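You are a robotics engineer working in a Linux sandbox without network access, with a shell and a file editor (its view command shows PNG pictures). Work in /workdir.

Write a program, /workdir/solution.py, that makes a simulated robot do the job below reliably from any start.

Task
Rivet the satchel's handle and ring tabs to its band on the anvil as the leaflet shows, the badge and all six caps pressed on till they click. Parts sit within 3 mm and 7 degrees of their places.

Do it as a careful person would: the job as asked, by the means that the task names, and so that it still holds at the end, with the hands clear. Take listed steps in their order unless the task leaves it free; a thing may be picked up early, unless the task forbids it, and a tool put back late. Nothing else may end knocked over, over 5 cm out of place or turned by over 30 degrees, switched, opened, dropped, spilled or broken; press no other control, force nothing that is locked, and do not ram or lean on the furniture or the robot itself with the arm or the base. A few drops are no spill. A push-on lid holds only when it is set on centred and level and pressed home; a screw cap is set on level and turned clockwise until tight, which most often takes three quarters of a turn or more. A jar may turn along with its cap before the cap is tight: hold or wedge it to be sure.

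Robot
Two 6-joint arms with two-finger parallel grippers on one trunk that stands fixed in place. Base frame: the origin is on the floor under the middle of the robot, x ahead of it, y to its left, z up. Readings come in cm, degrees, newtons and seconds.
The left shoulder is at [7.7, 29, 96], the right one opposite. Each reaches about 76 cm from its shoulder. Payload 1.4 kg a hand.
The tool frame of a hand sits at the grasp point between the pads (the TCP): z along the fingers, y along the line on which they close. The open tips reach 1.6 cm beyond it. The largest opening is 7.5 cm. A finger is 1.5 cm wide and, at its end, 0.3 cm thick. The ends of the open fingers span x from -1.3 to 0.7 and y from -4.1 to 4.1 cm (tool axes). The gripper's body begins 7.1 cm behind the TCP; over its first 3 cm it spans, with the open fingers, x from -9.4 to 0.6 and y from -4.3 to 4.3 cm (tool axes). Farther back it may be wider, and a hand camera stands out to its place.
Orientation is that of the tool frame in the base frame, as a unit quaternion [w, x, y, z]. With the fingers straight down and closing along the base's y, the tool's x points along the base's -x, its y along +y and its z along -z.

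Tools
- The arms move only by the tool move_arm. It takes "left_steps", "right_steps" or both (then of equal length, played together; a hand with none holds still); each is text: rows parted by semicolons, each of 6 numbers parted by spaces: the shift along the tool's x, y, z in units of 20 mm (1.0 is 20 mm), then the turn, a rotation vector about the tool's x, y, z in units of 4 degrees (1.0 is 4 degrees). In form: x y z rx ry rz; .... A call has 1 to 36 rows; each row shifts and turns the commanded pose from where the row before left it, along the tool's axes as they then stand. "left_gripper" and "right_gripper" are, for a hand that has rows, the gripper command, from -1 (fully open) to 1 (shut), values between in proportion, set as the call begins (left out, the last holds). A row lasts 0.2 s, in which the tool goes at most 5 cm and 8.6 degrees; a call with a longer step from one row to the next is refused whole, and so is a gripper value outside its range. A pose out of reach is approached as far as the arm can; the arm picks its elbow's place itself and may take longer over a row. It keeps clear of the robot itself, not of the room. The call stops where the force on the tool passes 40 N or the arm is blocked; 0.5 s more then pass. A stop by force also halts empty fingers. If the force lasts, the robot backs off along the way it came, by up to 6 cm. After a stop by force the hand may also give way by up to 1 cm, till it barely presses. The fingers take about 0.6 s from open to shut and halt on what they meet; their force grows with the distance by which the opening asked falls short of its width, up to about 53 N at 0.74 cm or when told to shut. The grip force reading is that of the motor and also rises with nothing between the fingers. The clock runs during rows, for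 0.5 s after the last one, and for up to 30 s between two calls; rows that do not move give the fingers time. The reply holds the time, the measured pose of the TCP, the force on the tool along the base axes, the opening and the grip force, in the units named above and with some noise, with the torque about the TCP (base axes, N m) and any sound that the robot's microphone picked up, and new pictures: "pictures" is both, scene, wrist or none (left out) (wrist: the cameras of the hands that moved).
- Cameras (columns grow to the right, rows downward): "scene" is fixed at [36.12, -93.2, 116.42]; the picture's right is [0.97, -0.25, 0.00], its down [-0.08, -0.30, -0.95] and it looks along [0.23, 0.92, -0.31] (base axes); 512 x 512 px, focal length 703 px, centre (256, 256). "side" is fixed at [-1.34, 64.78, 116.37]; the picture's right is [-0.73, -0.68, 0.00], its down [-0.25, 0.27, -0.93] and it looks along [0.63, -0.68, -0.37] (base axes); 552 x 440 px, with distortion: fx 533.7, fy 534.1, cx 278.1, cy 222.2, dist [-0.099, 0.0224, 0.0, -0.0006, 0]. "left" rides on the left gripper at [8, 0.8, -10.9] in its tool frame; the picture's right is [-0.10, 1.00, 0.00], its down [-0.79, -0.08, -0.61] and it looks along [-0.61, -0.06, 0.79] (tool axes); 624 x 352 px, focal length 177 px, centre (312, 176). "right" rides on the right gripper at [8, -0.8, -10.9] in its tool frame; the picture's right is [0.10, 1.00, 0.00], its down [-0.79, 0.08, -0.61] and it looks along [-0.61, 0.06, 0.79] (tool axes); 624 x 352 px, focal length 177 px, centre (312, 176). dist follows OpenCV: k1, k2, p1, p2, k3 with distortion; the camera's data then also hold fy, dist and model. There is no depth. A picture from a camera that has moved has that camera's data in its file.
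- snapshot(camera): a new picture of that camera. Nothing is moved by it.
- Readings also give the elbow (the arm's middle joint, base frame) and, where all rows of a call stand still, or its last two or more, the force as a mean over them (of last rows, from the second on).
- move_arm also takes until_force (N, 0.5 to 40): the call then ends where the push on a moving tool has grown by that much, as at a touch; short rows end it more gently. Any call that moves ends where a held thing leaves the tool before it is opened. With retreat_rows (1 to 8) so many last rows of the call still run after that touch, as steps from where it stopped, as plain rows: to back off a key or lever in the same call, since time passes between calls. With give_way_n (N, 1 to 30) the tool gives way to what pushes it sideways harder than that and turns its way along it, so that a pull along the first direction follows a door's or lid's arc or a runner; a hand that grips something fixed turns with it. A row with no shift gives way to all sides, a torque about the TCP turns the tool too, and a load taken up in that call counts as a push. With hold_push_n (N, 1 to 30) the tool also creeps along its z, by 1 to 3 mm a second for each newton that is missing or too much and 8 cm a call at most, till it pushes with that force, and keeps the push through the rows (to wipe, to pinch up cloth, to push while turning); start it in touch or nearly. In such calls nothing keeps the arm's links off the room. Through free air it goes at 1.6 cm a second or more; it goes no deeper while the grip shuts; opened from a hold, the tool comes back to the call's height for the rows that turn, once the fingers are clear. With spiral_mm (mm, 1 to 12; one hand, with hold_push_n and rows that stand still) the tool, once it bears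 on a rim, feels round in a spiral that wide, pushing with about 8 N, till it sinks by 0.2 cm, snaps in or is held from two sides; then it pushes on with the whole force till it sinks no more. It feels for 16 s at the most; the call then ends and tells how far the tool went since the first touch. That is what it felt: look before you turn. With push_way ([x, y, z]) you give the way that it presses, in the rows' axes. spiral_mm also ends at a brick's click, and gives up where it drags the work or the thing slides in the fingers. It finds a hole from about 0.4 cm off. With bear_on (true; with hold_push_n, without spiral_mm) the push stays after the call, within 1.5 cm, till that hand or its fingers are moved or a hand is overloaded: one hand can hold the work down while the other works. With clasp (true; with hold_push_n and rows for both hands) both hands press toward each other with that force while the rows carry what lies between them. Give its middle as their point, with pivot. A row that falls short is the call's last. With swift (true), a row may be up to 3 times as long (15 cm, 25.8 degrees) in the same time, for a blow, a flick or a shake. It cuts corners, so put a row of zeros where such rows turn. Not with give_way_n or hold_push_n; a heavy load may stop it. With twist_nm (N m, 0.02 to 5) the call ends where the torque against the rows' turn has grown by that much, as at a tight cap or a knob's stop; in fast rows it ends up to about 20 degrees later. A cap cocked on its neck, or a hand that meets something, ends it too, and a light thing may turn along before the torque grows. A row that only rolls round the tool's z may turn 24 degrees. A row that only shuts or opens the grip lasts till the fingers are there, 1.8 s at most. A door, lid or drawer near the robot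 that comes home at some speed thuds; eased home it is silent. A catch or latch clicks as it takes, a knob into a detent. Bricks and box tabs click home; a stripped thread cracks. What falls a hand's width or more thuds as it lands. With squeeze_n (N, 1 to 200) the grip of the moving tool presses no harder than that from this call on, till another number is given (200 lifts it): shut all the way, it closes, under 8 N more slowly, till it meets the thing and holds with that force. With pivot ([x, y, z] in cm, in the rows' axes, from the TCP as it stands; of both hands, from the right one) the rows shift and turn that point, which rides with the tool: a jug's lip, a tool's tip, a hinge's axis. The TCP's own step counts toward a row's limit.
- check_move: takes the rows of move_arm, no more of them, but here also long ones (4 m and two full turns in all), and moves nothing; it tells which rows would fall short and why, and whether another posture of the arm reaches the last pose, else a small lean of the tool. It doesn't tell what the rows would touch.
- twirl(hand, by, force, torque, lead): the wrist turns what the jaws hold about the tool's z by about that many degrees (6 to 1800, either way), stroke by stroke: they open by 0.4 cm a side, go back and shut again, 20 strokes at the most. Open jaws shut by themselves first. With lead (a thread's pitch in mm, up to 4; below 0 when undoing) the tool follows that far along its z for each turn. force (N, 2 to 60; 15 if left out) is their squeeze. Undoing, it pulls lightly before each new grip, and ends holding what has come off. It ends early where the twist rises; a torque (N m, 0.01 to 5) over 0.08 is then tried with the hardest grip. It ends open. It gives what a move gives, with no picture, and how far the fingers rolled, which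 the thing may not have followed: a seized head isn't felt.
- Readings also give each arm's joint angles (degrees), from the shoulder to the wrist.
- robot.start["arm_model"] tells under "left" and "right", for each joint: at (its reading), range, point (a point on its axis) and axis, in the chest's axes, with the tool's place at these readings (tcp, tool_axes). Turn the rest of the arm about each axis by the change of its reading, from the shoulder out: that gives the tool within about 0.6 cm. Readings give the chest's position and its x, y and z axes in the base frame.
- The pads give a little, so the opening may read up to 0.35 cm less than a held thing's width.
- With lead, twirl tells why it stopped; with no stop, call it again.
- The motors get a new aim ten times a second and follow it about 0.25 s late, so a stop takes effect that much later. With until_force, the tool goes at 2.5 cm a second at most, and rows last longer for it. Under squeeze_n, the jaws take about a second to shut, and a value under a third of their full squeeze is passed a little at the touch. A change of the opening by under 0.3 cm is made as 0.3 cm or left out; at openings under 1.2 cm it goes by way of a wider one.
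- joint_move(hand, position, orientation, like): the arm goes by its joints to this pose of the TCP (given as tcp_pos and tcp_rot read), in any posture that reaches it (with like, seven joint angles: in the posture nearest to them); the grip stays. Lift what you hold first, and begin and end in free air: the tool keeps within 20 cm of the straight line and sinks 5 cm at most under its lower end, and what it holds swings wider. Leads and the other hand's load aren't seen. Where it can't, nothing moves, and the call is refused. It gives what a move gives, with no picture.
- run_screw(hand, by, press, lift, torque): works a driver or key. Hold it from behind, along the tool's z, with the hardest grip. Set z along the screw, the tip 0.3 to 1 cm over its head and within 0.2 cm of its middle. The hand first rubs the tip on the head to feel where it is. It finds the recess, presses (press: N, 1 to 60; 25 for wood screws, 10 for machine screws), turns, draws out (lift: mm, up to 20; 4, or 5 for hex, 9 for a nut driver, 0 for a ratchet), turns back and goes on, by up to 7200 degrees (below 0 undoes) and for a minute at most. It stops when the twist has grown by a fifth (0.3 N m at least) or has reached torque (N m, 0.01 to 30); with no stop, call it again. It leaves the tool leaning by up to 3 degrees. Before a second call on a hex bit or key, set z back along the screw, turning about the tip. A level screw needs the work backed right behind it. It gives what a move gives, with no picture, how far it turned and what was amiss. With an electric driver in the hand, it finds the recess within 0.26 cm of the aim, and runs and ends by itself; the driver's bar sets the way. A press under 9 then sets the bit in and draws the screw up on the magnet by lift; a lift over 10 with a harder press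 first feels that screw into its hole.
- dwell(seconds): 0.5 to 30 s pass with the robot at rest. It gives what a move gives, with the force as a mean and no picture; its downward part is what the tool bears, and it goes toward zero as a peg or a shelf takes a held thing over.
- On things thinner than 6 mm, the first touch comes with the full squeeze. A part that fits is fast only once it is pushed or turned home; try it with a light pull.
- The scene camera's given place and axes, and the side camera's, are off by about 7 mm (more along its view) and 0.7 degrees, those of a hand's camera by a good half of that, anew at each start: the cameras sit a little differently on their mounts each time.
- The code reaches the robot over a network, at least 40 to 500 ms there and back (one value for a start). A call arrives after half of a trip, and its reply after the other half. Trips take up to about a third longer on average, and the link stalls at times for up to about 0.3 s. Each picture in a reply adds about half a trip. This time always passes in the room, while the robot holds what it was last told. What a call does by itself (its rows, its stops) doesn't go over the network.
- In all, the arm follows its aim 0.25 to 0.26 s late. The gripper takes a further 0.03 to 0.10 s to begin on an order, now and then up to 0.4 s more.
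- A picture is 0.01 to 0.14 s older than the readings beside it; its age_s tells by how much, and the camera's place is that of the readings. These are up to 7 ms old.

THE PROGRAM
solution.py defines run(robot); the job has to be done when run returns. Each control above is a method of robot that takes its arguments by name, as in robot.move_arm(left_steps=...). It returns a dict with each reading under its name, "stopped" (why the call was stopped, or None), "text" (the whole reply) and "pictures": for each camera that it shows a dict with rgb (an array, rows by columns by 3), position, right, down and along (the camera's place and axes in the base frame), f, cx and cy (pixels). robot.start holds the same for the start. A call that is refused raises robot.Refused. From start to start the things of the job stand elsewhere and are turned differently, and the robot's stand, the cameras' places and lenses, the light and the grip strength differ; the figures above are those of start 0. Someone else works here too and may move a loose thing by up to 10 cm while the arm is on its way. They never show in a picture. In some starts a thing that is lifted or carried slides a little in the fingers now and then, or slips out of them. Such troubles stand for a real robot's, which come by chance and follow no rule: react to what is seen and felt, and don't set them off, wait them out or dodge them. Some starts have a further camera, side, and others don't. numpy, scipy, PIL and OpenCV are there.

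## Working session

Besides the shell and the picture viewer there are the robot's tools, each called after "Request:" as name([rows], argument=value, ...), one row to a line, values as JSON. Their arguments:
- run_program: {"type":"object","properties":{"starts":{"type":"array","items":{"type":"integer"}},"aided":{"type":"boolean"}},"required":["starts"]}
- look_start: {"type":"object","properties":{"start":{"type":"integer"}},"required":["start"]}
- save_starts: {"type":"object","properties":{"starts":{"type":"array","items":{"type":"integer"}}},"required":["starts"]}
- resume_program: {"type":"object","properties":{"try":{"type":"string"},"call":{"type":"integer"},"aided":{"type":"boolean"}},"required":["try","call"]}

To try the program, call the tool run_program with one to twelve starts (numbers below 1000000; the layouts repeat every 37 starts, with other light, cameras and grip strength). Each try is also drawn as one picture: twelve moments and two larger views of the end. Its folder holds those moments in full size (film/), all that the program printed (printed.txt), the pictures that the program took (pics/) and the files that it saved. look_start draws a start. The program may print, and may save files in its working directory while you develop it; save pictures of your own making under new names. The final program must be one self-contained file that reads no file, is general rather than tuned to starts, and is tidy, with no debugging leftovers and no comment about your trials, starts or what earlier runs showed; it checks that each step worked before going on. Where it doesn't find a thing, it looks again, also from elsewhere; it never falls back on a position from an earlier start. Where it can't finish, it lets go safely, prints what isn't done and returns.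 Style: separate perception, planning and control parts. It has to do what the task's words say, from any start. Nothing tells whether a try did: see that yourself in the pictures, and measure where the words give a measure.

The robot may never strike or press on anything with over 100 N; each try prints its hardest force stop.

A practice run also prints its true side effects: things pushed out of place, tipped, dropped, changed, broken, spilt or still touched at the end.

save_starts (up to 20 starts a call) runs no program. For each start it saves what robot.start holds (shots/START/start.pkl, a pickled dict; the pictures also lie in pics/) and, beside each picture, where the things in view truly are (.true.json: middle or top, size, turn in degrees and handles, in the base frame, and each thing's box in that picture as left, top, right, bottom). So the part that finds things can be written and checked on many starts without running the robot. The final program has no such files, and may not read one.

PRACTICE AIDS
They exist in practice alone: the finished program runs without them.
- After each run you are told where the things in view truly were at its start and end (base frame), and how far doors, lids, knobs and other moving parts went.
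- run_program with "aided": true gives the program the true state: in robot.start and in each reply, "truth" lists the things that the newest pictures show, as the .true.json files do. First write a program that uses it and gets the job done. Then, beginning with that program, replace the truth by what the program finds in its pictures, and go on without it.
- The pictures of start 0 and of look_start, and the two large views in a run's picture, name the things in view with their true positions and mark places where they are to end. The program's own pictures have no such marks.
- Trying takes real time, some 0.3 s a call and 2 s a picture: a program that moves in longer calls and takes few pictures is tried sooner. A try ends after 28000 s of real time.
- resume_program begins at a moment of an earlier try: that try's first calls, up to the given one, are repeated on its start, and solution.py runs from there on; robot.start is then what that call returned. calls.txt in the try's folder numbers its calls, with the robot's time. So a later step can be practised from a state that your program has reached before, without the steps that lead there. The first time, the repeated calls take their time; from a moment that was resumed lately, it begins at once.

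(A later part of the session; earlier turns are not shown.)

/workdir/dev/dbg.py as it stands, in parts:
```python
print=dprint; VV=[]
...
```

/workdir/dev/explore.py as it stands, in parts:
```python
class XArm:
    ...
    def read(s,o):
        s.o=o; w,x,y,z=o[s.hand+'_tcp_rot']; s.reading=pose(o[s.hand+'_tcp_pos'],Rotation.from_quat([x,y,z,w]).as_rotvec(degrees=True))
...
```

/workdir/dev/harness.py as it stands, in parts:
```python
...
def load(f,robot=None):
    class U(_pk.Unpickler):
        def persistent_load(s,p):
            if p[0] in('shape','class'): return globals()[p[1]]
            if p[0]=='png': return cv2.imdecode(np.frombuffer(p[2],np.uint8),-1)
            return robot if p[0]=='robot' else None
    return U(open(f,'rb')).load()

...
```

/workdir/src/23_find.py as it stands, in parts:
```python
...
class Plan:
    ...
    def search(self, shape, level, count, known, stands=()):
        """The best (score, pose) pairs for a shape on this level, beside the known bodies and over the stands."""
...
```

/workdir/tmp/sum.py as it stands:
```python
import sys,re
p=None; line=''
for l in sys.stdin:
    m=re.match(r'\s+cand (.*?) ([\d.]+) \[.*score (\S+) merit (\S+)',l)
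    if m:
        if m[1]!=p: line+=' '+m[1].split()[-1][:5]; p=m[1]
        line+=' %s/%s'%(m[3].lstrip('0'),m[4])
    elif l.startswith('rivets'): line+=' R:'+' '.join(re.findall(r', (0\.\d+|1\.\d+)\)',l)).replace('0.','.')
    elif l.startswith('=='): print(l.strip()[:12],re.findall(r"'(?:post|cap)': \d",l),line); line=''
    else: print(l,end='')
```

```bash
cd /workdir && cat src/26_survey.py; cat dev/harness.py dev/dbg.py; cat mk.sh
```

```text
FLAT = (1, 1, 0, 0, 0, 4)  # the spread of a thing that stands on a known level

# How many there are of each of the larger parts, and the levels on which to look for them,
# each with the thing that can hold a part there.
ON_TABLE, ON_BLOCK, ON_RACK = (0, None), (BLOCK_TOP, BLOCK), (RACK_TOP, RACK)
LARGE_PARTS = {BAND: (1, [ON_RACK, ON_TABLE, ON_BLOCK]), STRIP: (1, [ON_RACK, ON_TABLE, ON_BLOCK]),
               HANDLE: (1, [ON_TABLE]), BADGE: (1, [(STAND_TOP, STAND), ON_TABLE, (ANVIL_TOP + 0.6, BAND)]),
               TAB: (2, [ON_TABLE, ON_BLOCK])}

# The least sum of pattern score and outline match at which a thing counts as found.
MERITS = {ANVIL: 1.0, BLOCK: 1.2, BAND: 1.3, STRIP: 1.1, HANDLE: 1.0, BADGE: 1.3, TAB: 1.1}


def find_large(plan, shape, levels, scene):
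    """The thing of this shape that the plan shows best, besides the known ones; None if there is none."""
    for level, holder in levels:
        stands = [body for body in scene.fixtures + scene.placed if body.shape is holder]
        if holder in (BLOCK, BAND) and not stands:
            continue
        known = [body for body in scene.standing(*scene.fixtures) if body.top > TABLE + level + 0.1]
        merits = {}
        for score, guess in plan.search(shape, level, 3, known, stands):
            if score > 0.2 and (shape is not BADGE or plan.is_ours(guess[:3, 3])):
                body = Body(shape, guess, FLAT)
                merits[body] = score + refine(body, plan.views, scene.bodies(), (4, 3, 2))
        print('  cand', shape.name, level, [(b.place[:2].round(), round(float(m), 2)) for b, m in merits.items()])  #D
        if merits and max(merits.values()) > MERITS[shape]:
            return max(merits, key=merits.get)
        scene.hints += [body.place for body in merits if merits[body] > MERITS[shape] - 0.15]
    return None


def find_stand(body, views, scene):
    """Adds the rack or stand on which a part was found, if it is not known yet."""
    shape, height, sides = {BADGE: (STAND, STAND_TOP, [0]), BAND: (RACK, RACK_TOP, [-3.25, 3.25])}[body.shape]
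    if body.place[2] > TABLE + 1 and all(other.shape is not shape for other in scene.fixtures):
        stands = [Body(shape, body.pose @ pose((0, side, -height)), FLAT) for side in sides]
        scene.fixtures.append(max(stands, key=lambda stand: refine(stand, views, scene.bodies(), (4, 3, 2))))


def find_missing_parts(scene, plan):
    for shape, (_, levels) in LARGE_PARTS.items():
        for _ in range(scene.missing(shape)):
            for body in filter(None, [find_large(plan, shape, levels, scene)]):
                scene.loose.append(body)
                if shape in (BADGE, BAND):
                    find_stand(body, plan.views, scene)


def find_missing_rivets(scene, plan):
    missing = scene.missing(POST) + scene.missing(CAP)
    if missing:
        known = [body for body in (*scene.standing(), *scene.ghosts) if body.shape in ROUND]
        blockers = [body for body in scene.standing() if body.shape not in ROUND]
        scene.loose += find_rivets(plan, scene.supports(), blockers, known)[:missing]


def calibrate_on(bodies, views, blockers, reaches, marks=(), spots=()):
    """Fits the eyes' errors, the views and the bodies together."""
    eyes = list({view.eye: 0 for view in views})
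    for reach in reaches:
        outlines = [trace(view, body, reach, blockers, noise=1) for view in views for body in bodies
                    if body.shape.radius > 5 or view.shows(body.place) and view.scale(body.place) > 6]
        adjust([*spots, *outlines], [*bodies, *marks], views, eyes, tolerance=reach / 3)


def read_scene(views):
    """Calibrates the eyes on the views of a first survey, and finds the larger things on the table."""
    scene = Scene()
    for eye in {view.eye: 0 for view in views}:
        fit_fingers(eye, [view for view in views if view.eye is eye])
    marks, spots = calibrate_on_spots(views)
    scene.anvil = find_large(Plan(views, pose(TABLE * Z), (), 0.25, (22, -36), (76, 42)), ANVIL, [ON_TABLE], scene)
    if scene.anvil is None:
        raise Trouble("the anvil is not to be seen")
    scene.fixtures.append(scene.anvil)
    for view in views:
        view.eye.bench = scene.bench
        view.balance()
    calibrate_on([scene.anvil], views, [], (3, 2, 1.5), marks, spots)
    plan = Plan(views, scene.bench, [scene.anvil])
    scene.fixtures += filter(None, [find_large(plan, BLOCK, [ON_TABLE], scene)])
    find_missing_parts(scene, plan)
    calibrate_on([body for body in scene.bodies() if body.shape.radius > 5 and body.shape is not RACK],
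                 views, scene.bodies(), (2, 1.5), marks, spots)
    for body in scene.loose:
        refine(body, views, scene.bodies(), (2, 1.5))
    return scene


def recalibrate(scene, views):
    """Improves the eyes' errors with everything that has been found since the first survey."""
    bodies = [body for body in scene.bodies() if body.shape not in (RACK, STAND) and tilt_of(body.pose) < 5]
    for body in bodies:
        body.expect((1, 1, 0, 0, 0, 0 if body.shape in ROUND else 4))
    calibrate_on(bodies, views, scene.bodies(), (2, 1.5))


# How far a part that was put in its place may be from there: across, up and tilted.
LEEWAY = {POST: (0.25, 0.3, 8.5), CAP: (0.25, 0.2, 14), BADGE: (0.16, 0.2, 12), TAB: (0.25, 0.3, 7),
          STRIP: (0.5, 0.55, 8), BAND: (0.4, 0.45, 6), HANDLE: (0.4, 0.45, 6)}
YAW_LEEWAY = 4.5


def measure(body, home, views, blockers):
    """Fits the pose of a part that should be at home; tells whether it is there at all."""
    tilt = {POST: 15, CAP: 10, BADGE: 10, TAB: 5}.get(body.shape, 3)
    spread = (0.3, 0.3, 0.1 if body.shape is POST else 0.3, tilt, tilt, 0 if body.shape in ROUND else tilt)
    match = refine_from([shifted(home, height * Z) for height in (0, 0.5, 1.0)], body, views, blockers, spread, 0.6)
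    body.match = match  #D
    doubtful = body.shape is BADGE or body.shape is POST and not sits_well(body, home, [0 * Z])
    return match > (0.62 if body.shape is BADGE else 0.5 if doubtful else 0.33)


def sits_well(body, home, ends):
    """Whether a part is near enough to its home, also at these ends of it."""
    across, up, tilt = LEEWAY[body.shape]
    misses = apply(body.pose, ends) - apply(home, ends)
    return (norm(misses[:, :2]).max() < across and misses[:, 2].max() < up and tilt_of(body.pose) < tilt
            and (body.shape in ROUND or abs(twist_between(home, body.pose)[5]) < YAW_LEEWAY))


def measure_level(body, home, views, blockers):
    """Fits the pose of a part that is known to have the height and tilt of its home, if it shows well."""
    body.pose = levelled(body.pose, home)
    body.expect((0.2, 0.2, 0, 0, 0, 0 if body.shape in ROUND else 2))
    if refine(body, views, blockers, (2, 1.5)) < 0.35:
        body.pose = body.guess


def gleams(post, views):
    """Whether the upper half of a standing post is gold in all the views that show it well."""
    shaft = post.place + np.outer(np.linspace(0.65, 1.25, 5), Z)
    for view in views:
        if view.shows(shaft).all() and view.scale(post.place) > 8:
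            asides = np.outer(np.linspace(-0.25, 0.25, 11), unit(np.cross(post.place - view.camera[:3, 3], Z)))
            print('  gleam %.2f' % view.values("gold", view.project(shaft + asides[:, None])).mean(1).max(), end='')  #D
            if view.values("gold", view.project(shaft + asides[:, None])).mean(1).max() < 0.2:
                return False
    return True

# ---- dev harness ----
import pickle as _pk, os as _os, time as _time, traceback as _tb, glob as _glob
np.set_printoptions(precision=2,suppress=True,linewidth=200)
LIMIT=1100
class Recorder:
    def __init__(s, robot, n0=0):
        s.r = robot; s.start = robot.start; s.Refused = robot.Refused; s.n=n0
    def __getattr__(s, name):
        if name.startswith('__'): raise AttributeError(name)
        f = getattr(s.r, name)
        def call(**k):
            s.n+=1
            if s.n==LIMIT: raise RuntimeError('call limit')
            o = f(**k)
            with open('log.txt','a') as g: _b.print('##',s.n,name,{a:b for a,b in k.items() if 'steps' not in a},'\n'+o['text'],file=g)
            for l in o['text'].split('\n'):
                if l.startswith('heard'): print('    HEARD',l,'call',s.n)
            return o
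        return call
def _shapes(): return {k:v for k,v in globals().items() if isinstance(v,Shape) and k.isupper()}
class _P(_pk.Pickler):
    def persistent_id(s,o):
        if isinstance(o,Shape):
            for k,v in _shapes().items():
                if v is o: return ('shape',k)
        if isinstance(o,type) and globals().get(o.__name__) is o and o.__module__==Eye.__module__: return ('class',o.__name__)
        if isinstance(o,Recorder): return ('robot',)
        if isinstance(o,np.ndarray) and o.shape[:2]==(352,624):
            if o.dtype!=np.uint8: return ('none',)
            return ('png',id(o),cv2.imencode('.png',o)[1].tobytes())
        if isinstance(o,np.ndarray) and o.size>300000: return ('none',)
def dump(obj,f): _P(open(f,'wb')).dump(obj)
def load(f,robot=None):
    class U(_pk.Unpickler):
        def persistent_load(s,p):
            if p[0] in('shape','class'): return globals()[p[1]]
            if p[0]=='png': return cv2.imdecode(np.frombuffer(p[2],np.uint8),-1)
            return robot if p[0]=='robot' else None
    return U(open(f,'rb')).load()

def resume(robot,f):
    robot=Recorder(robot); S=load('/workdir/runs/'+f,robot); robot.n=S['n']; return robot,S
def reaching(arm,place,tilt,roll=0): return pointing(place,heading(np.asarray(place)-arm.kinematics.base),tilt)@pose(turn=roll*Z)
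def tips(F,x=0.0,h=0.0): return F@pose((-x,0,-(FINGER_END-h)))
def said(a): return [l for l in a.reply['text'].split('\n') if not l.startswith(('left','right','chest','time','stops so')) or 'reach' in l]
import builtins as _b
def dprint(*a,**k):
    with open('dev.txt','a') as f: _b.print(*a,file=f,**k)

def keep(view,hands):
    VV[:]=[view]; _os.makedirs('v',exist_ok=True)
    dump(dict(v=view,sc=hands.scene,held=hands.held,truth=hands.arm.reply.get('truth')),'v/%04d.pkl'%hands.arm.robot.n)
cv2.setNumThreads(1)
print=dprint; VV=[]
T0=_time.time()
_TN={'post':'rivet post','cap':'rivet cap','strip':'stiffening strip','band':'leather band','handle':'leather handle','ring tab':'ring tab','badge':'oval badge'}
def _truth(a,b,near):
    L=[t for t in a.reply.get('truth',[]) if t['name']==_TN[b.shape.name]]
    return min(L,key=lambda t:norm(np.array(t['centre'])-near)) if L else None
def TR(a,b):
    P=b.pose if b.holder is None else a.fingers@b.pose; t=_truth(a,b,P[:3,3])
    return t and 'T %s y%d t%d'%(t['centre'],t['yaw'],t['tilt'])
def terr(a,b,v):
    P=outer_frame(v,b); m=apply(P,b.shape.middle); t=_truth(a,b,m)
    return t and 'T-est %s t%d/%d'%(np.array(t['centre'])-m,t['tilt'],tilt_of(P))
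def describe(p): return '%s %s t%d %.2f'%(p[1].shape.name,p[1].place.round(1),tilt_of(p[1].pose),p[0])
def plan_text(b,t):
    G=t.start@t.grasp.fingers; E=t.goal@t.grasp.fingers
    return '%s %s->%s %s cost %.1f tilt %.0f->%.0f az %.0f->%.0f at %s'%(b.shape.name,b.place.round(1),t.goal[:3,3].round(1),t.eye.hand,t.cost,angle_between(G[:3,2],-Z),angle_between(E[:3,2],-Z),wrap(heading(G[:3,1])-90),wrap(heading(E[:3,1])-90),t.grasp.point_in_part.round(1))
def stock(job):
    print('STOCK',*['%s(%.1f,%.1f,%.1f%s)'%(b.shape.name,*b.place,' t%d'%tilt_of(b.pose) if tilt_of(b.pose)>5 else '') for b in job.scene.loose])
#!/bin/sh
cd /workdir; cat src/*.py dev/harness.py dev/dbg.py "$@" > solution.py; python3 -m py_compile solution.py
python3 dev/lint.py solution.py
```

```bash
cd /workdir && ls runs | tail -20; ls runs/048* | head -40; grep -n "PLAN\|TROUBLE\|at grasp\|shut\|Stopped\|EXAM\|RELAY" runs/048*51*/dev.txt | tail -30; cat tmp/plan3.py; cat tmp/lg.py
```

```text
045_start6
045_start9
046_start37
046_start39
046_start42
046_start45
046_start48
046_start62
046_start65
046_start68
047_start81
047_start82
047_start86
047_start99
048_start51
048_start54
048_start55
048_start56
048_start57
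048_start59
runs/048_start51:
calls.txt
dev.txt
end.pkl
film
film.png
log.txt
pics
printed.txt
solution.py
survey.pkl
v

runs/048_start54:
calls.txt
dev.txt
end.pkl
film
film.png
log.txt
pics
printed.txt
solution.py
survey.pkl
v

runs/048_start55:
calls.txt
dev.txt
end.pkl
film
film.png
log.txt
pics
printed.txt
solution.py
survey.pkl
v

runs/048_start56:
264:PLAN handle at 0.0 cm from handle [58.8  8.9 74. ]->[52.   9.  77.1] left cost 1.3 tilt 29->29 az -83->-90 at [-0.4 -0.2  3.7]
267: at grasp err [ 0.09  0.02  0.03 -0.09  0.11 -0.09] [-2.    0.34 -0.45]
268: shut w 1.56 of 1.72 []
282:PLAN cap at 12.1 cm from t cap [43.8  1.  74. ]->[52.  21.1 77.6] left cost 0.7 tilt 10->10 az -135->-75 at [-0.2 -0.2  0.3]
286: at grasp err [ 0.07  0.07  0.08  0.11 -0.17 -0.26] [ 0.67 -0.52  0.41]
287: shut w 1.12 of 1.14 []
299:PLAN cap at 9.6 cm from th cap [ 41.8 -13.4  75.2]->[52.  18.6 77.6] left cost 1.7 tilt 30->30 az -45->45 at [ 0.2 -0.2  0.5]
303: at grasp err [ 0.1   0.02  0.1  -0.14 -0.1   0.06] [-0.41 -0.28  3.03]
304: shut w 1.13 of 1.14 []
316:PLAN cap at 7.5 cm from th cap [65.2  9.5 73.9]->[52.  16.5 77.6] left cost 4.9 tilt 45->45 az -60->-90 at [ 0.1 -0.2  0.6]
320: at grasp err [ 0.07  0.04  0.02  0.05 -0.22  0.02] [-0.85 -0.07  0.45]
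321: shut w 1.10 of 1.14 []
336:PLAN cap at -7.5 cm from t cap [ 58.7 -12.5  74. ]->[52.   1.5 77.6] right cost 0.9 tilt 30->30 az 0->15 at [0.3 0.  0.5]
340: at grasp err [-0.04 -0.06  0.07 -0.21 -0.16 -0.  ] [-0.7  -0.57  0.65]
341: shut w 1.13 of 1.14 []
356:PLAN cap at -9.6 cm from t cap [ 66.4 -22.1  73.9]->[52.  -0.6 77.6] right cost 1.4 tilt 40->40 az 15->45 at [0.3 0.1 0.6]
360: at grasp err [ 0.04 -0.    0.03  0.15  0.25  0.22] [-2.5  -0.08  1.45]
361: shut w 1.13 of 1.14 []
374:PLAN cap at -12.1 cm from  cap [69.3  0.4 73.9]->[52.  -3.1 77.6] right cost 14.2 tilt 50->50 az 30->-15 at [0.2 0.1 0.7]
378: at grasp err [-0.07 -0.13 -0.14 -0.08  0.25 -0.01] [-5.64 -2.86  3.97]
379: shut w 0.00 of 1.14 []
381:TROUBLE a cap is not where it should be call 657
383:EXAMINED cap [69.8  0.3 74. ] t0 0.92 -> cap [70.   0.4 73.9] t0 0.95 3 T [52.4, -0.6, 78.0] y-15 t1 call 673
386:TROUBLE no hand gets at a cap call 673
387:TROUBLE no hand gets at a cap call 674
388:TROUBLE no hand gets at a cap call 675
389:TROUBLE no hand gets at a cap call 676
390:TROUBLE no hand gets at a cap call 677
391:TROUBLE no hand gets at a cap call 678
392:Stopped: no hand gets at a cap.
exec(open('/workdir/dev/off.py').read())
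import sys,time
from multiprocessing import Pool
Body.sunk=-np.inf
def one(d):
    S=load(d+'/survey.pkl'); sc=S['sc']; eyes=list({v.eye:0 for v in S['V']}); P=Planner(sc,eyes); slots=[s for st in leaflet_steps() for s in st]; o=[]
    t0=time.time()
    for b in sc.loose:
        goals=[g for s in slots if s.shape is b.shape for g in s.goals(sc)]
        if tilt_of(b.pose)>35: t=next(P.rightings(b,5),None); k='R'
        else:
            t=next(P.deliveries(b,goals),None); k='D'
            if t is None or t.cost-t.crowding>9:
                c=t and round(t.cost); t=next(P.stopovers(b,goals),None); k='D%s S'%c
        if t is None or t.cost>9 or 'S' in k: o.append('%s(%.0f,%.0f) %s%s'%(b.shape.name,*b.place[:2],k,t and round(t.cost)))
    B=Body(BADGE,sc.on_anvil(0,0.59)); W=[Body(s.shape,s.goals(sc)[0]) for s in slots[:8]]
    t=next(P.transfers(B.pose,[B.pose],pushes_on(BADGE),sc.fixtures+W)); o.append('push %.1f tilt %.0f'%(t.cost,angle_between((B.pose@t.grasp.fingers)[:3,2],-Z)))
    return d.split('_')[1]+': '+'; '.join(o)+' %.0fs'%(time.time()-t0)
with Pool(2) as p:
    for l in p.imap(one,[d for a in sys.argv[1:] for d in sorted(glob.glob('/workdir/runs/'+a)) if glob.glob(d+'/survey.pkl')]): print(l)
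import sys,re
d,lo,hi,hand=sys.argv[1],int(sys.argv[2]),int(sys.argv[3]),sys.argv[4]
T=open('/workdir/runs/%s/log.txt'%d).read().split('## ')[1:]
for t in T:
    n=int(t.split()[0])
    if lo<=n<=hi:
        L=t.split('\n'); g=lambda k:next((l.split(':',1)[1].strip() for l in L if l.startswith(k)),'')
        print(L[0][:90],'|',g('time_s'),g(hand+'_tcp_pos'),g(hand+'_ft_force'),g(hand+'_grip_width'),g(hand+'_grasp_force'),[l[:100] for l in L[1:] if l and not l.startswith(('left','right','chest','time','stops so'))])
```

```bash
cd /workdir && python3 tmp/lg.py 048_start51 644 660 right; python3 - <<'E'
T=open('/workdir/runs/048_start51/log.txt').read().split('## ')[1:]
for t in T:
    n=int(t.split()[0])
    if 646<=n<=657:
        print(n,[l for l in t.split('\n') if l.startswith('right_joint')])
E
python3 tmp/plan3.py '04[5-8]*'
```

```text
644 move_arm {'squeeze_n': 200}  | 1944.4 [51.98, 0.05, 80.21] [1.7, 0.5, 2.4] 1.1 57.5 []
645 move_arm {'squeeze_n': 200}  | 1948.6 [51.87, 0.05, 80.06] [0.3, -0.8, 1.9] 1.1 57.4 ['heard: snap']
646 move_arm {'right_gripper': 0.45866666666666667}  | 1950.5 [51.92, -0.05, 80.09] [-0.2, 0.3, 0.4] 2.1 0.1 []
647 move_arm {}  | 1953.0 [51.73, -0.13, 82.36] [-0.1, 0.1, -0.7] 2.1 0.0 []
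648 move_arm {'pictures': 'wrist'}  | 1953.9 [51.73, -0.13, 82.37] [1.1, -1.2, 0.0] 2.1 0.2 []
649 check_move {}  |      ['every row is in reach']
650 move_arm {'right_gripper': 0.3866666666666667, 'pictures': 'wrist'}  | 1961.5 [68.53, 0.97, 79.8] [-0.6, -0.3, 0.4] 2.4 0.1 []
651 move_arm {}  | 1963.5 [69.15, 0.55, 79.31] [-2.6, -0.8, 1.0] 2.4 0.0 []
652 move_arm {'pictures': 'wrist'}  | 1965.3 [68.67, 0.29, 76.78] [-8.3, -4.1, 2.3] 2.4 0.0 []
653 move_arm {}  | 1966.8 [68.78, 0.31, 76.79] [-2.9, -0.9, 1.5] 2.4 0.1 []
654 move_arm {}  | 1968.2 [69.17, 0.51, 77.26] [-4.2, -3.0, 0.8] 2.4 0.0 []
655 move_arm {}  | 1969.5 [69.09, 0.4, 76.76] [-6.6, -2.8, 3.5] 2.4 0.1 []
656 move_arm {'squeeze_n': 30, 'right_gripper': 1.0, 'pictures': 'wrist'}  | 1972.6 [69.16, 0.41, 76.75] [-7.8, -4.1, 2.5] 0.0 32.2 []
657 move_arm {'squeeze_n': 200, 'right_gripper': 0.3866666666666667}  | 1974.5 [69.2, 0.44, 76.79] [-3.4, -1.9, 1.2] 2.3 0.0 []
658 move_arm {}  | 1977.0 [69.48, 0.64, 80.79] [-2.4, -1.5, 0.0] 2.3 0.0 []
659 check_move {}  |      ['every row is in reach']
660 move_arm {}  | 1979.0 [67.53, -0.32, 86.15] [4.2, 2.2, -0.9] 2.3 0.2 []
646 ['right_joint angles: [31.2, 44.4, 0.0, 95.4, -4.8, 80.7, -11.4]']
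647 ['right_joint angles: [31.2, 41.6, 0.0, 93.7, 0.6, 80.7, -11.3]']
648 ['right_joint angles: [31.2, 41.6, 0.0, 93.7, 0.6, 80.7, -11.3]']
649 []
650 ['right_joint angles: [25.7, 80.6, 0.0, 29.2, 16.8, 86.1, -4.0]']
651 ['right_joint angles: [25.1, 84.5, 0.0, 22.5, 19.5, 86.1, -4.0]']
652 ['right_joint angles: [25.1, 86.7, 0.0, 22.6, 19.0, 86.2, -4.1]']
653 ['right_joint angles: [25.1, 88.3, 0.0, 19.3, 20.6, 86.2, -4.2]']
654 ['right_joint angles: [25.1, 87.9, 0.0, 20.0, 18.8, 86.2, -4.2]']
655 ['right_joint angles: [25.1, 88.7, 0.0, 19.3, 19.2, 86.2, -4.2]']
656 ['right_joint angles: [25.1, 87.0, 0.0, 23.0, 16.6, 86.2, -4.3]']
657 ['right_joint angles: [25.1, 87.2, 0.0, 22.6, 16.8, 86.2, -4.4]']
start10: push 0.0 tilt 12 21s
start13: push 0.0 tilt 12 33s
start15: push 0.0 tilt 12 20s
start3: push 0.0 tilt 12 10s
start6: post(41,23) D14 S14; push 0.0 tilt 12 37s
start9: push 0.0 tilt 12 11s
start37: post(55,-25) R12; push 5.4 tilt 21 12s
start39: push 0.0 tilt 12 13s
start42: ring tab(63,0) D11 S10; push 12.3 tilt 27 6s
start45: push 0.0 tilt 12 47s
start48: ring tab(69,9) D10 S10; push 0.4 tilt 15 4s
start62: band(67,19) DNone S7; strip(71,24) DNone S11; push 13.3 tilt 27 3s
start65: ring tab(60,7) D14 S1; post(38,-27) R14; push 4.8 tilt 21 8s
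start68: push 6.3 tilt 21 16s
start81: push 1.0 tilt 15 6s
start82: push 0.0 tilt 12 25s
start86: post(45,-3) D9 S9; push 0.0 tilt 12 40s
start99: band(67,19) DNone S7; strip(72,24) DNone S11; push 13.4 tilt 27 3s
start51: cap(69,0) D12 S12; push 1.7 tilt 15 16s
start54: push 0.0 tilt 12 6s
start55: push 0.0 tilt 12 6s
start56: push 0.0 tilt 12 23s
start57: push 0.0 tilt 12 5s
start59: push 1.6 tilt 15 5s
```

```bash
cd /workdir; ls shots | wc -l; ls shots | sort -n | tr '\n' ' '; python3 - <<'E'
import json,glob,numpy as np,os
R={}
for d in glob.glob('shots/*'):
    s=int(os.path.basename(d)); T={}
    for f in glob.glob(d+'/**/*.true.json',recursive=True):
        J=json.load(open(f)); J=J if isinstance(J,list) else J.get('things',J)
        for t in J:
            if 'centre' in t: T[(t['name'],tuple(np.round(t['centre'],1)))]=t
    o=[]
    for (n,c),t in T.items():
        if n in('rivet cap','rivet post','ring tab','oval badge'):
            r=min(np.hypot(c[0]-6,c[1]-y) for y in(-30,30))
            if r>64: o.append('%s r%.1f t%d'%(n,r,t['tilt']))
    R[s]=o
for s in sorted(R,key=lambda s:(s%37,s)):
    if R[s]: print(s%37,s,R[s])
E
```

```text
37
0 1 2 3 4 5 6 7 8 9 10 11 12 13 14 15 16 17 18 19 20 21 22 23 24 25 26 27 28 29 30 31 32 33 34 35 36 5 5 ['ring tab r64.3 t0']
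11 11 ['ring tab r66.9 t0']
12 12 ['rivet post r64.3 t0']
21 21 ['ring tab r65.8 t0', 'rivet cap r64.7 t0']
25 25 ['rivet post r65.2 t0', 'rivet post r68.5 t0']
31 31 ['rivet post r68.3 t0', 'ring tab r64.8 t0', 'ring tab r64.4 t0']
32 32 ['rivet post r69.8 t0', 'ring tab r65.3 t0']
```

```bash
cd /workdir && for d in runs/*; do s=${d##*start}; if [ -f $d/dev.txt ]; then echo "$((s%37)) $d $(grep -m1 '^ANVIL' $d/dev.txt | cut -c1-45) $(grep -c 'STEP DONE' $d/dev.txt) $(grep -c TROUBLE $d/dev.txt) $(grep Stopped $d/dev.txt | cut -c1-60)"; fi; done | sort -n | awk '{print}' | grep ANVIL
```

```text
0 runs/037_start0 ANVIL [51.83 -1.74 74.  ] 89.8 call 57 1 1 
0 runs/040_start0 ANVIL [51.75 -1.74 74.  ] 89.8 call 56 cpu 52 4 5 
0 runs/042_start0 ANVIL [51.71 -1.72 74.  ] 89.8 call 59 cpu 68 8 4 
0 runs/046_start37 ANVIL [51.98 -1.74 74.  ] 89.8 call 112 cpu 4 15 1 
1 runs/040_start1 ANVIL [41.73  8.96 74.  ] 90.1 call 60 cpu 53 4 7 
1 runs/042_start1 ANVIL [41.76  8.96 74.  ] 90.0 call 58 cpu 65 0 7 Stopped: the post does not go into its place.
2 runs/040_start2 ANVIL [46.31  8.9  74.  ] 89.6 call 60 cpu 52 9 4 
2 runs/042_start2 ANVIL [46.44  8.87 74.  ] 89.6 call 62 cpu 74 7 9 
2 runs/046_start39 ANVIL [46.37  8.85 74.  ] 89.6 call 120 cpu 4 5 4 
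3 runs/036_start3 ANVIL [46.62  9.11 74.  ] 90.3 call 58 0 8 Stopped: the left arm was stopped on its way.
3 runs/037_start3 ANVIL [46.69  9.11 74.  ] 90.3 call 58 4 7 Stopped: the badge at 0.0 cm from the anvil's middle does no
3 runs/040_start3 ANVIL [46.58  9.12 74.  ] 90.3 call 58 cpu 51 7 1 
3 runs/042_start3 ANVIL [46.56  9.16 74.  ] 90.3 call 59 cpu 70 7 2 
3 runs/045_start3 ANVIL [46.5   9.12 74.  ] 90.3 call 58 cpu 45 6 9 Stopped: no hand gets at a badge.
4 runs/035_start4 ANVIL [47.28 -6.14 74.  ] 90.1 call 57 1 7 Stopped: no hand gets at a post.
4 runs/036_start4 ANVIL [47.24 -6.16 74.  ] 90.1 call 57 2 2 
4 runs/037_start4 ANVIL [47.48 -6.13 74.  ] 90.1 call 57 14 2 
4 runs/040_start4 ANVIL [47.49 -6.11 74.  ] 90.1 call 57 cpu 57 4 8 Stopped: the badge at 0.0 cm from the anvil's middle does no
4 runs/042_start4 ANVIL [47.34 -6.09 74.  ] 90.0 call 58 cpu 74 5 5 
5 runs/036_start5 ANVIL [56.8   3.87 74.  ] 90.0 call 47 6 5 Stopped: no hand gets at a badge.
5 runs/037_start5 ANVIL [56.86  3.86 74.  ] 90.0 call 47 6 2 
5 runs/040_start5 ANVIL [56.81  3.81 74.  ] 89.9 call 47 cpu 52 4 7 
5 runs/042_start5 ANVIL [56.85  3.84 74.  ] 90.0 call 56 cpu 65 6 4 
5 runs/046_start42 ANVIL [57.1   3.88 74.  ] 90.1 call 121 cpu 5 2 8 
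6 runs/037_start6 ANVIL [42.3  13.99 74.  ] 89.9 call 61 1 0 
6 runs/045_start6 ANVIL [42.29 13.97 74.  ] 89.8 call 60 cpu 43 14 11 
7 runs/047_start81 ANVIL [51.94  8.7  74.  ] 89.9 call 116 cpu 6 16 3 
8 runs/037_start8 ANVIL [41.52 14.48 74.  ] 90.5 call 60 0 1 
8 runs/040_start8 ANVIL [41.69 14.52 74.  ] 90.5 call 61 cpu 54 7 3 
8 runs/042_start8 ANVIL [41.6  14.53 74.  ] 90.5 call 64 cpu 70 5 5 
8 runs/046_start45 ANVIL [41.75 14.53 74.  ] 90.5 call 107 cpu 4 14 9 Stopped: no hand gets at a cap.
8 runs/047_start82 ANVIL [41.54 14.47 74.  ] 90.5 call 109 cpu 6 5 5 
9 runs/037_start9 ANVIL [46.95  9.3  74.  ] 90.4 call 58 3 0 
9 runs/040_start9 ANVIL [46.98  9.29 74.  ] 90.4 call 58 cpu 52 7 2 
9 runs/042_start9 ANVIL [46.96  9.32 74.  ] 90.4 call 59 cpu 71 14 2 
9 runs/045_start9 ANVIL [46.98  9.28 74.  ] 90.4 call 59 cpu 49 15 4 
10 runs/045_start10 ANVIL [42.56 -6.03 74.  ] 89.8 call 58 cpu 47 4 8 
11 runs/046_start48 ANVIL [46.79  4.55 74.  ] 90.4 call 100 cpu 4 4 6 
12 runs/047_start86 ANVIL [47.    9.09 74.  ] 90.1 call 90 cpu 62 0 7 Stopped: a cap is not where it should be.
13 runs/040_start13 ANVIL [42.42  4.49 74.  ] 90.4 call 59 cpu 51 14 1 
13 runs/045_start13 ANVIL [42.42  4.5  74.  ] 90.4 call 59 cpu 49 14 6 
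14 runs/048_start51 ANVIL [51.98  8.99 74.  ] 89.9 call 95 cpu 76 14 8 Stopped: no hand gets at a cap.
15 runs/045_start15 ANVIL [46.56  9.05 74.  ] 90.0 call 59 cpu 43 8 7 Stopped: no post can be taken up.
16 runs/040_start16 ANVIL [36.75  3.64 74.  ] 89.5 call 68 cpu 52 17 10 Stopped: no hand gets at a cap.
16 runs/042_start16 ANVIL [36.8   3.61 74.  ] 89.6 call 62 cpu 69 11 3 
17 runs/048_start54 ANVIL [47.41  8.98 74.  ] 90.3 call 143 cpu 8 14 0 
18 runs/048_start55 ANVIL [42.22  3.19 74.  ] 89.3 call 102 cpu 7 14 1 
19 runs/048_start56 ANVIL [42.39 -1.02 74.  ] 89.8 call 121 cpu 9 14 0 
20 runs/048_start57 ANVIL [47.14 14.43 74.  ] 90.1 call 115 cpu 7 14 1 
21 runs/042_start21 ANVIL [46.99 -6.51 74.  ] 89.6 call 58 cpu 70 2 3 
22 runs/048_start59 ANVIL [47.27 -1.25 74.  ] 89.9 call 113 cpu 8 15 4 
25 runs/037_start25 ANVIL [57.59 -3.16 74.  ] 44.7 call 43 0 1 
25 runs/040_start25 ANVIL [57.6  -3.19 74.  ] 44.7 call 48 cpu 57 0 7 Stopped: the post at 12.1 cm from the anvil's middle cannot 
25 runs/042_start25 ANVIL [57.52 -3.22 74.  ] 44.5 call 54 cpu 73 7 10 Stopped: no hand gets at a ring tab.
25 runs/046_start62 ANVIL [57.59 -3.27 74.  ] 44.6 call 90 cpu 42 4 8 
25 runs/047_start99 ANVIL [57.65 -3.24 74.  ] 44.6 call 109 cpu 6 3 6 
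28 runs/046_start65 ANVIL [52.25 -1.34 74.  ] 89.9 call 123 cpu 5 7 3 
31 runs/040_start31 ANVIL [56.4   9.18 74.  ] 90.0 call 51 cpu 57 8 8 Stopped: no hand gets at a post.
31 runs/042_start31 ANVIL [56.47  9.21 74.  ] 89.9 call 58 cpu 72 10 6 
31 runs/046_start68 ANVIL [56.62  9.18 74.  ] 90.0 call 99 cpu 53 2 5 
```

```bash
cd /workdir && nproc; free -g | head -2; for d in runs/048*; do echo $d $(stat -c '%y' $d/survey.pkl | cut -c12-19) $(stat -c '%y' $d/end.pkl | cut -c12-19) $(grep 'STEP DONE' $d/dev.txt | tail -1 | sed 's/.*call/call/') pics $(ls $d/pics/*.png | wc -l) $(tail -1 $d/calls.txt | cut -c1-60); done; cat dev/sum.py
```

```text
2
               total        used        free      shared  buff/cache   available
Mem:               3           0           3           0           0           3
runs/048_start51 17:08:15 17:40:09 call 648 real 2207 pics 241 681 2048.1 s move_arm
runs/048_start54 17:10:14 17:46:37 call 774 real 2670 pics 285 776 2360.2 s move_arm
runs/048_start55 17:08:43 17:52:13 call 693 real 3021 pics 245 695 2280.9 s move_arm
runs/048_start56 17:09:26 17:48:28 call 646 real 2797 pics 226 648 1947.4 s move_arm
runs/048_start57 17:08:48 17:40:54 call 632 real 2343 pics 218 634 1862.1 s move_arm
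runs/048_start59 17:08:59 18:23:06 call 984 real 3655 pics 337 1122 3179.6 s move_arm
import sys,glob,re,collections
for d in sorted(glob.glob('/workdir/runs/%s_start*'%sys.argv[1]),key=lambda d:int(d.split('start')[1])):
    try: L=open(d+'/dev.txt').read().split('\n')
    except Exception: print(d,'no log'); continue
    done=[l for l in L if l.startswith('STEP DONE')]
    dabs=' '.join(l.split()[1][0]+l.split()[-1] for l in L if 'DABS' in l)
    snaps=' '.join(('' if 'HELD' in l else 'tip')+l.split()[1][0]+('' if l.split()[2]=='True' else 'NO')+l.split()[3] for l in L if l.strip().startswith('SNAP'))
    print('==',d.split('_')[1],'steps',len(done),done[-1][done[-1].index('call'):] if done else '','| relays',sum(l.startswith('RELAY') for l in L),'lost',sum(l.startswith('LOST') for l in L),'refused',sum('  refused' in l for l in L),'| dabs',dabs,'| snaps',snaps)
    T=[l[8:].replace(' is not where it should be',' astray').replace(' call ','@')[:60] for l in L if l.startswith('TROUBLE')]
    if T: print('   ','; '.join(T))
    for l in L:
        if l.startswith(('Stopped','TRAVEL')) or 'Error' in l: print('   ',l[:200])
```

```bash
cd /workdir && python3 - <<'E'
import glob,re,collections
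S=collections.defaultdict(list)
for f in sorted(glob.glob('runs/04[5-8]*/dev.txt')):
    cur=None
    for l in open(f):
        m=re.search(r'(post|cap) \[.*cost ([\d.]+) tilt (\d+)->(\d+) az.* at \[(.*?)\]',l)
        if l.startswith(('PLAN','RELAY')):
            cur=(m.group(1),int(m.group(3)),l.startswith('RELAY'),l) if m else None
        if l.startswith(' shut w') and cur:
            w=float(l.split()[2]); W=float(l.split()[4])
            S[cur[0],cur[1]//10*10].append((w,W))
            if not 0.75*W-0.1<w<W+0.3: print(f[5:-8],l.strip(),cur[3][:150].strip())
for k in sorted(S): print(k,len(S[k]),sum(not 0.75*W-0.1<w<W+0.3 for w,W in S[k]))
E
```

```text
045_start13 shut w 0.00 of 1.14 [] PLAN cap at -9.6 cm from t cap [32.2 46.7 74. ]->[42.5 -5.1 77.6] left cost 3.7 tilt 20->20 az 120->-45 at [-0.2  0.3  0.4]
045_start13 shut w 2.31 of 1.12 [] RELAY cap [42.4 -3.5 77.8]->[26.4 12.4 74.3] left cost 34.4 tilt 39->27 az -84->30 at [0.  0.  0.1] tilt 90 -> 24
045_start6 shut w 0.02 of 1.14 [] PLAN cap at -9.6 cm from t cap [57.5 -9.5 74. ]->[42.3  4.4 77.6] right cost 2.3 tilt 30->30 az 15->60 at [0.3 0.1 0.5]
045_start6 shut w 0.00 of 1.12 [] RELAY cap [34.6 11.1 75. ]->[32.3 -0.  74.7] right cost 0.3 tilt 51->27 az 60->120 at [0.3 0.  0.3] tilt 180 -> 102
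045_start6 shut w 0.00 of 1.12 [] RELAY cap [34.3 10.4 75. ]->[32.3 -0.  74.7] right cost 0.3 tilt 51->27 az 60->120 at [0.3 0.  0.3] tilt 180 -> 102
045_start6 shut w 0.00 of 1.12 [] RELAY cap [34.5 10.3 74.9]->[32.3 -0.  74.7] right cost 0.4 tilt 51->27 az 60->120 at [0.3 0.  0.3] tilt 180 -> 102
048_start51 shut w 0.00 of 1.14 [] PLAN cap at -12.1 cm from  cap [69.3  0.4 73.9]->[52.  -3.1 77.6] right cost 14.2 tilt 50->50 az 30->-15 at [0.2 0.1 0.7]
('cap', 0) 19 0
('cap', 10) 19 0
('cap', 20) 18 1
('cap', 30) 28 2
('cap', 40) 11 0
('cap', 50) 11 4
('post', 0) 43 0
('post', 10) 29 0
('post', 20) 37 0
('post', 30) 19 0
('post', 40) 30 0
('post', 50) 4 0
```

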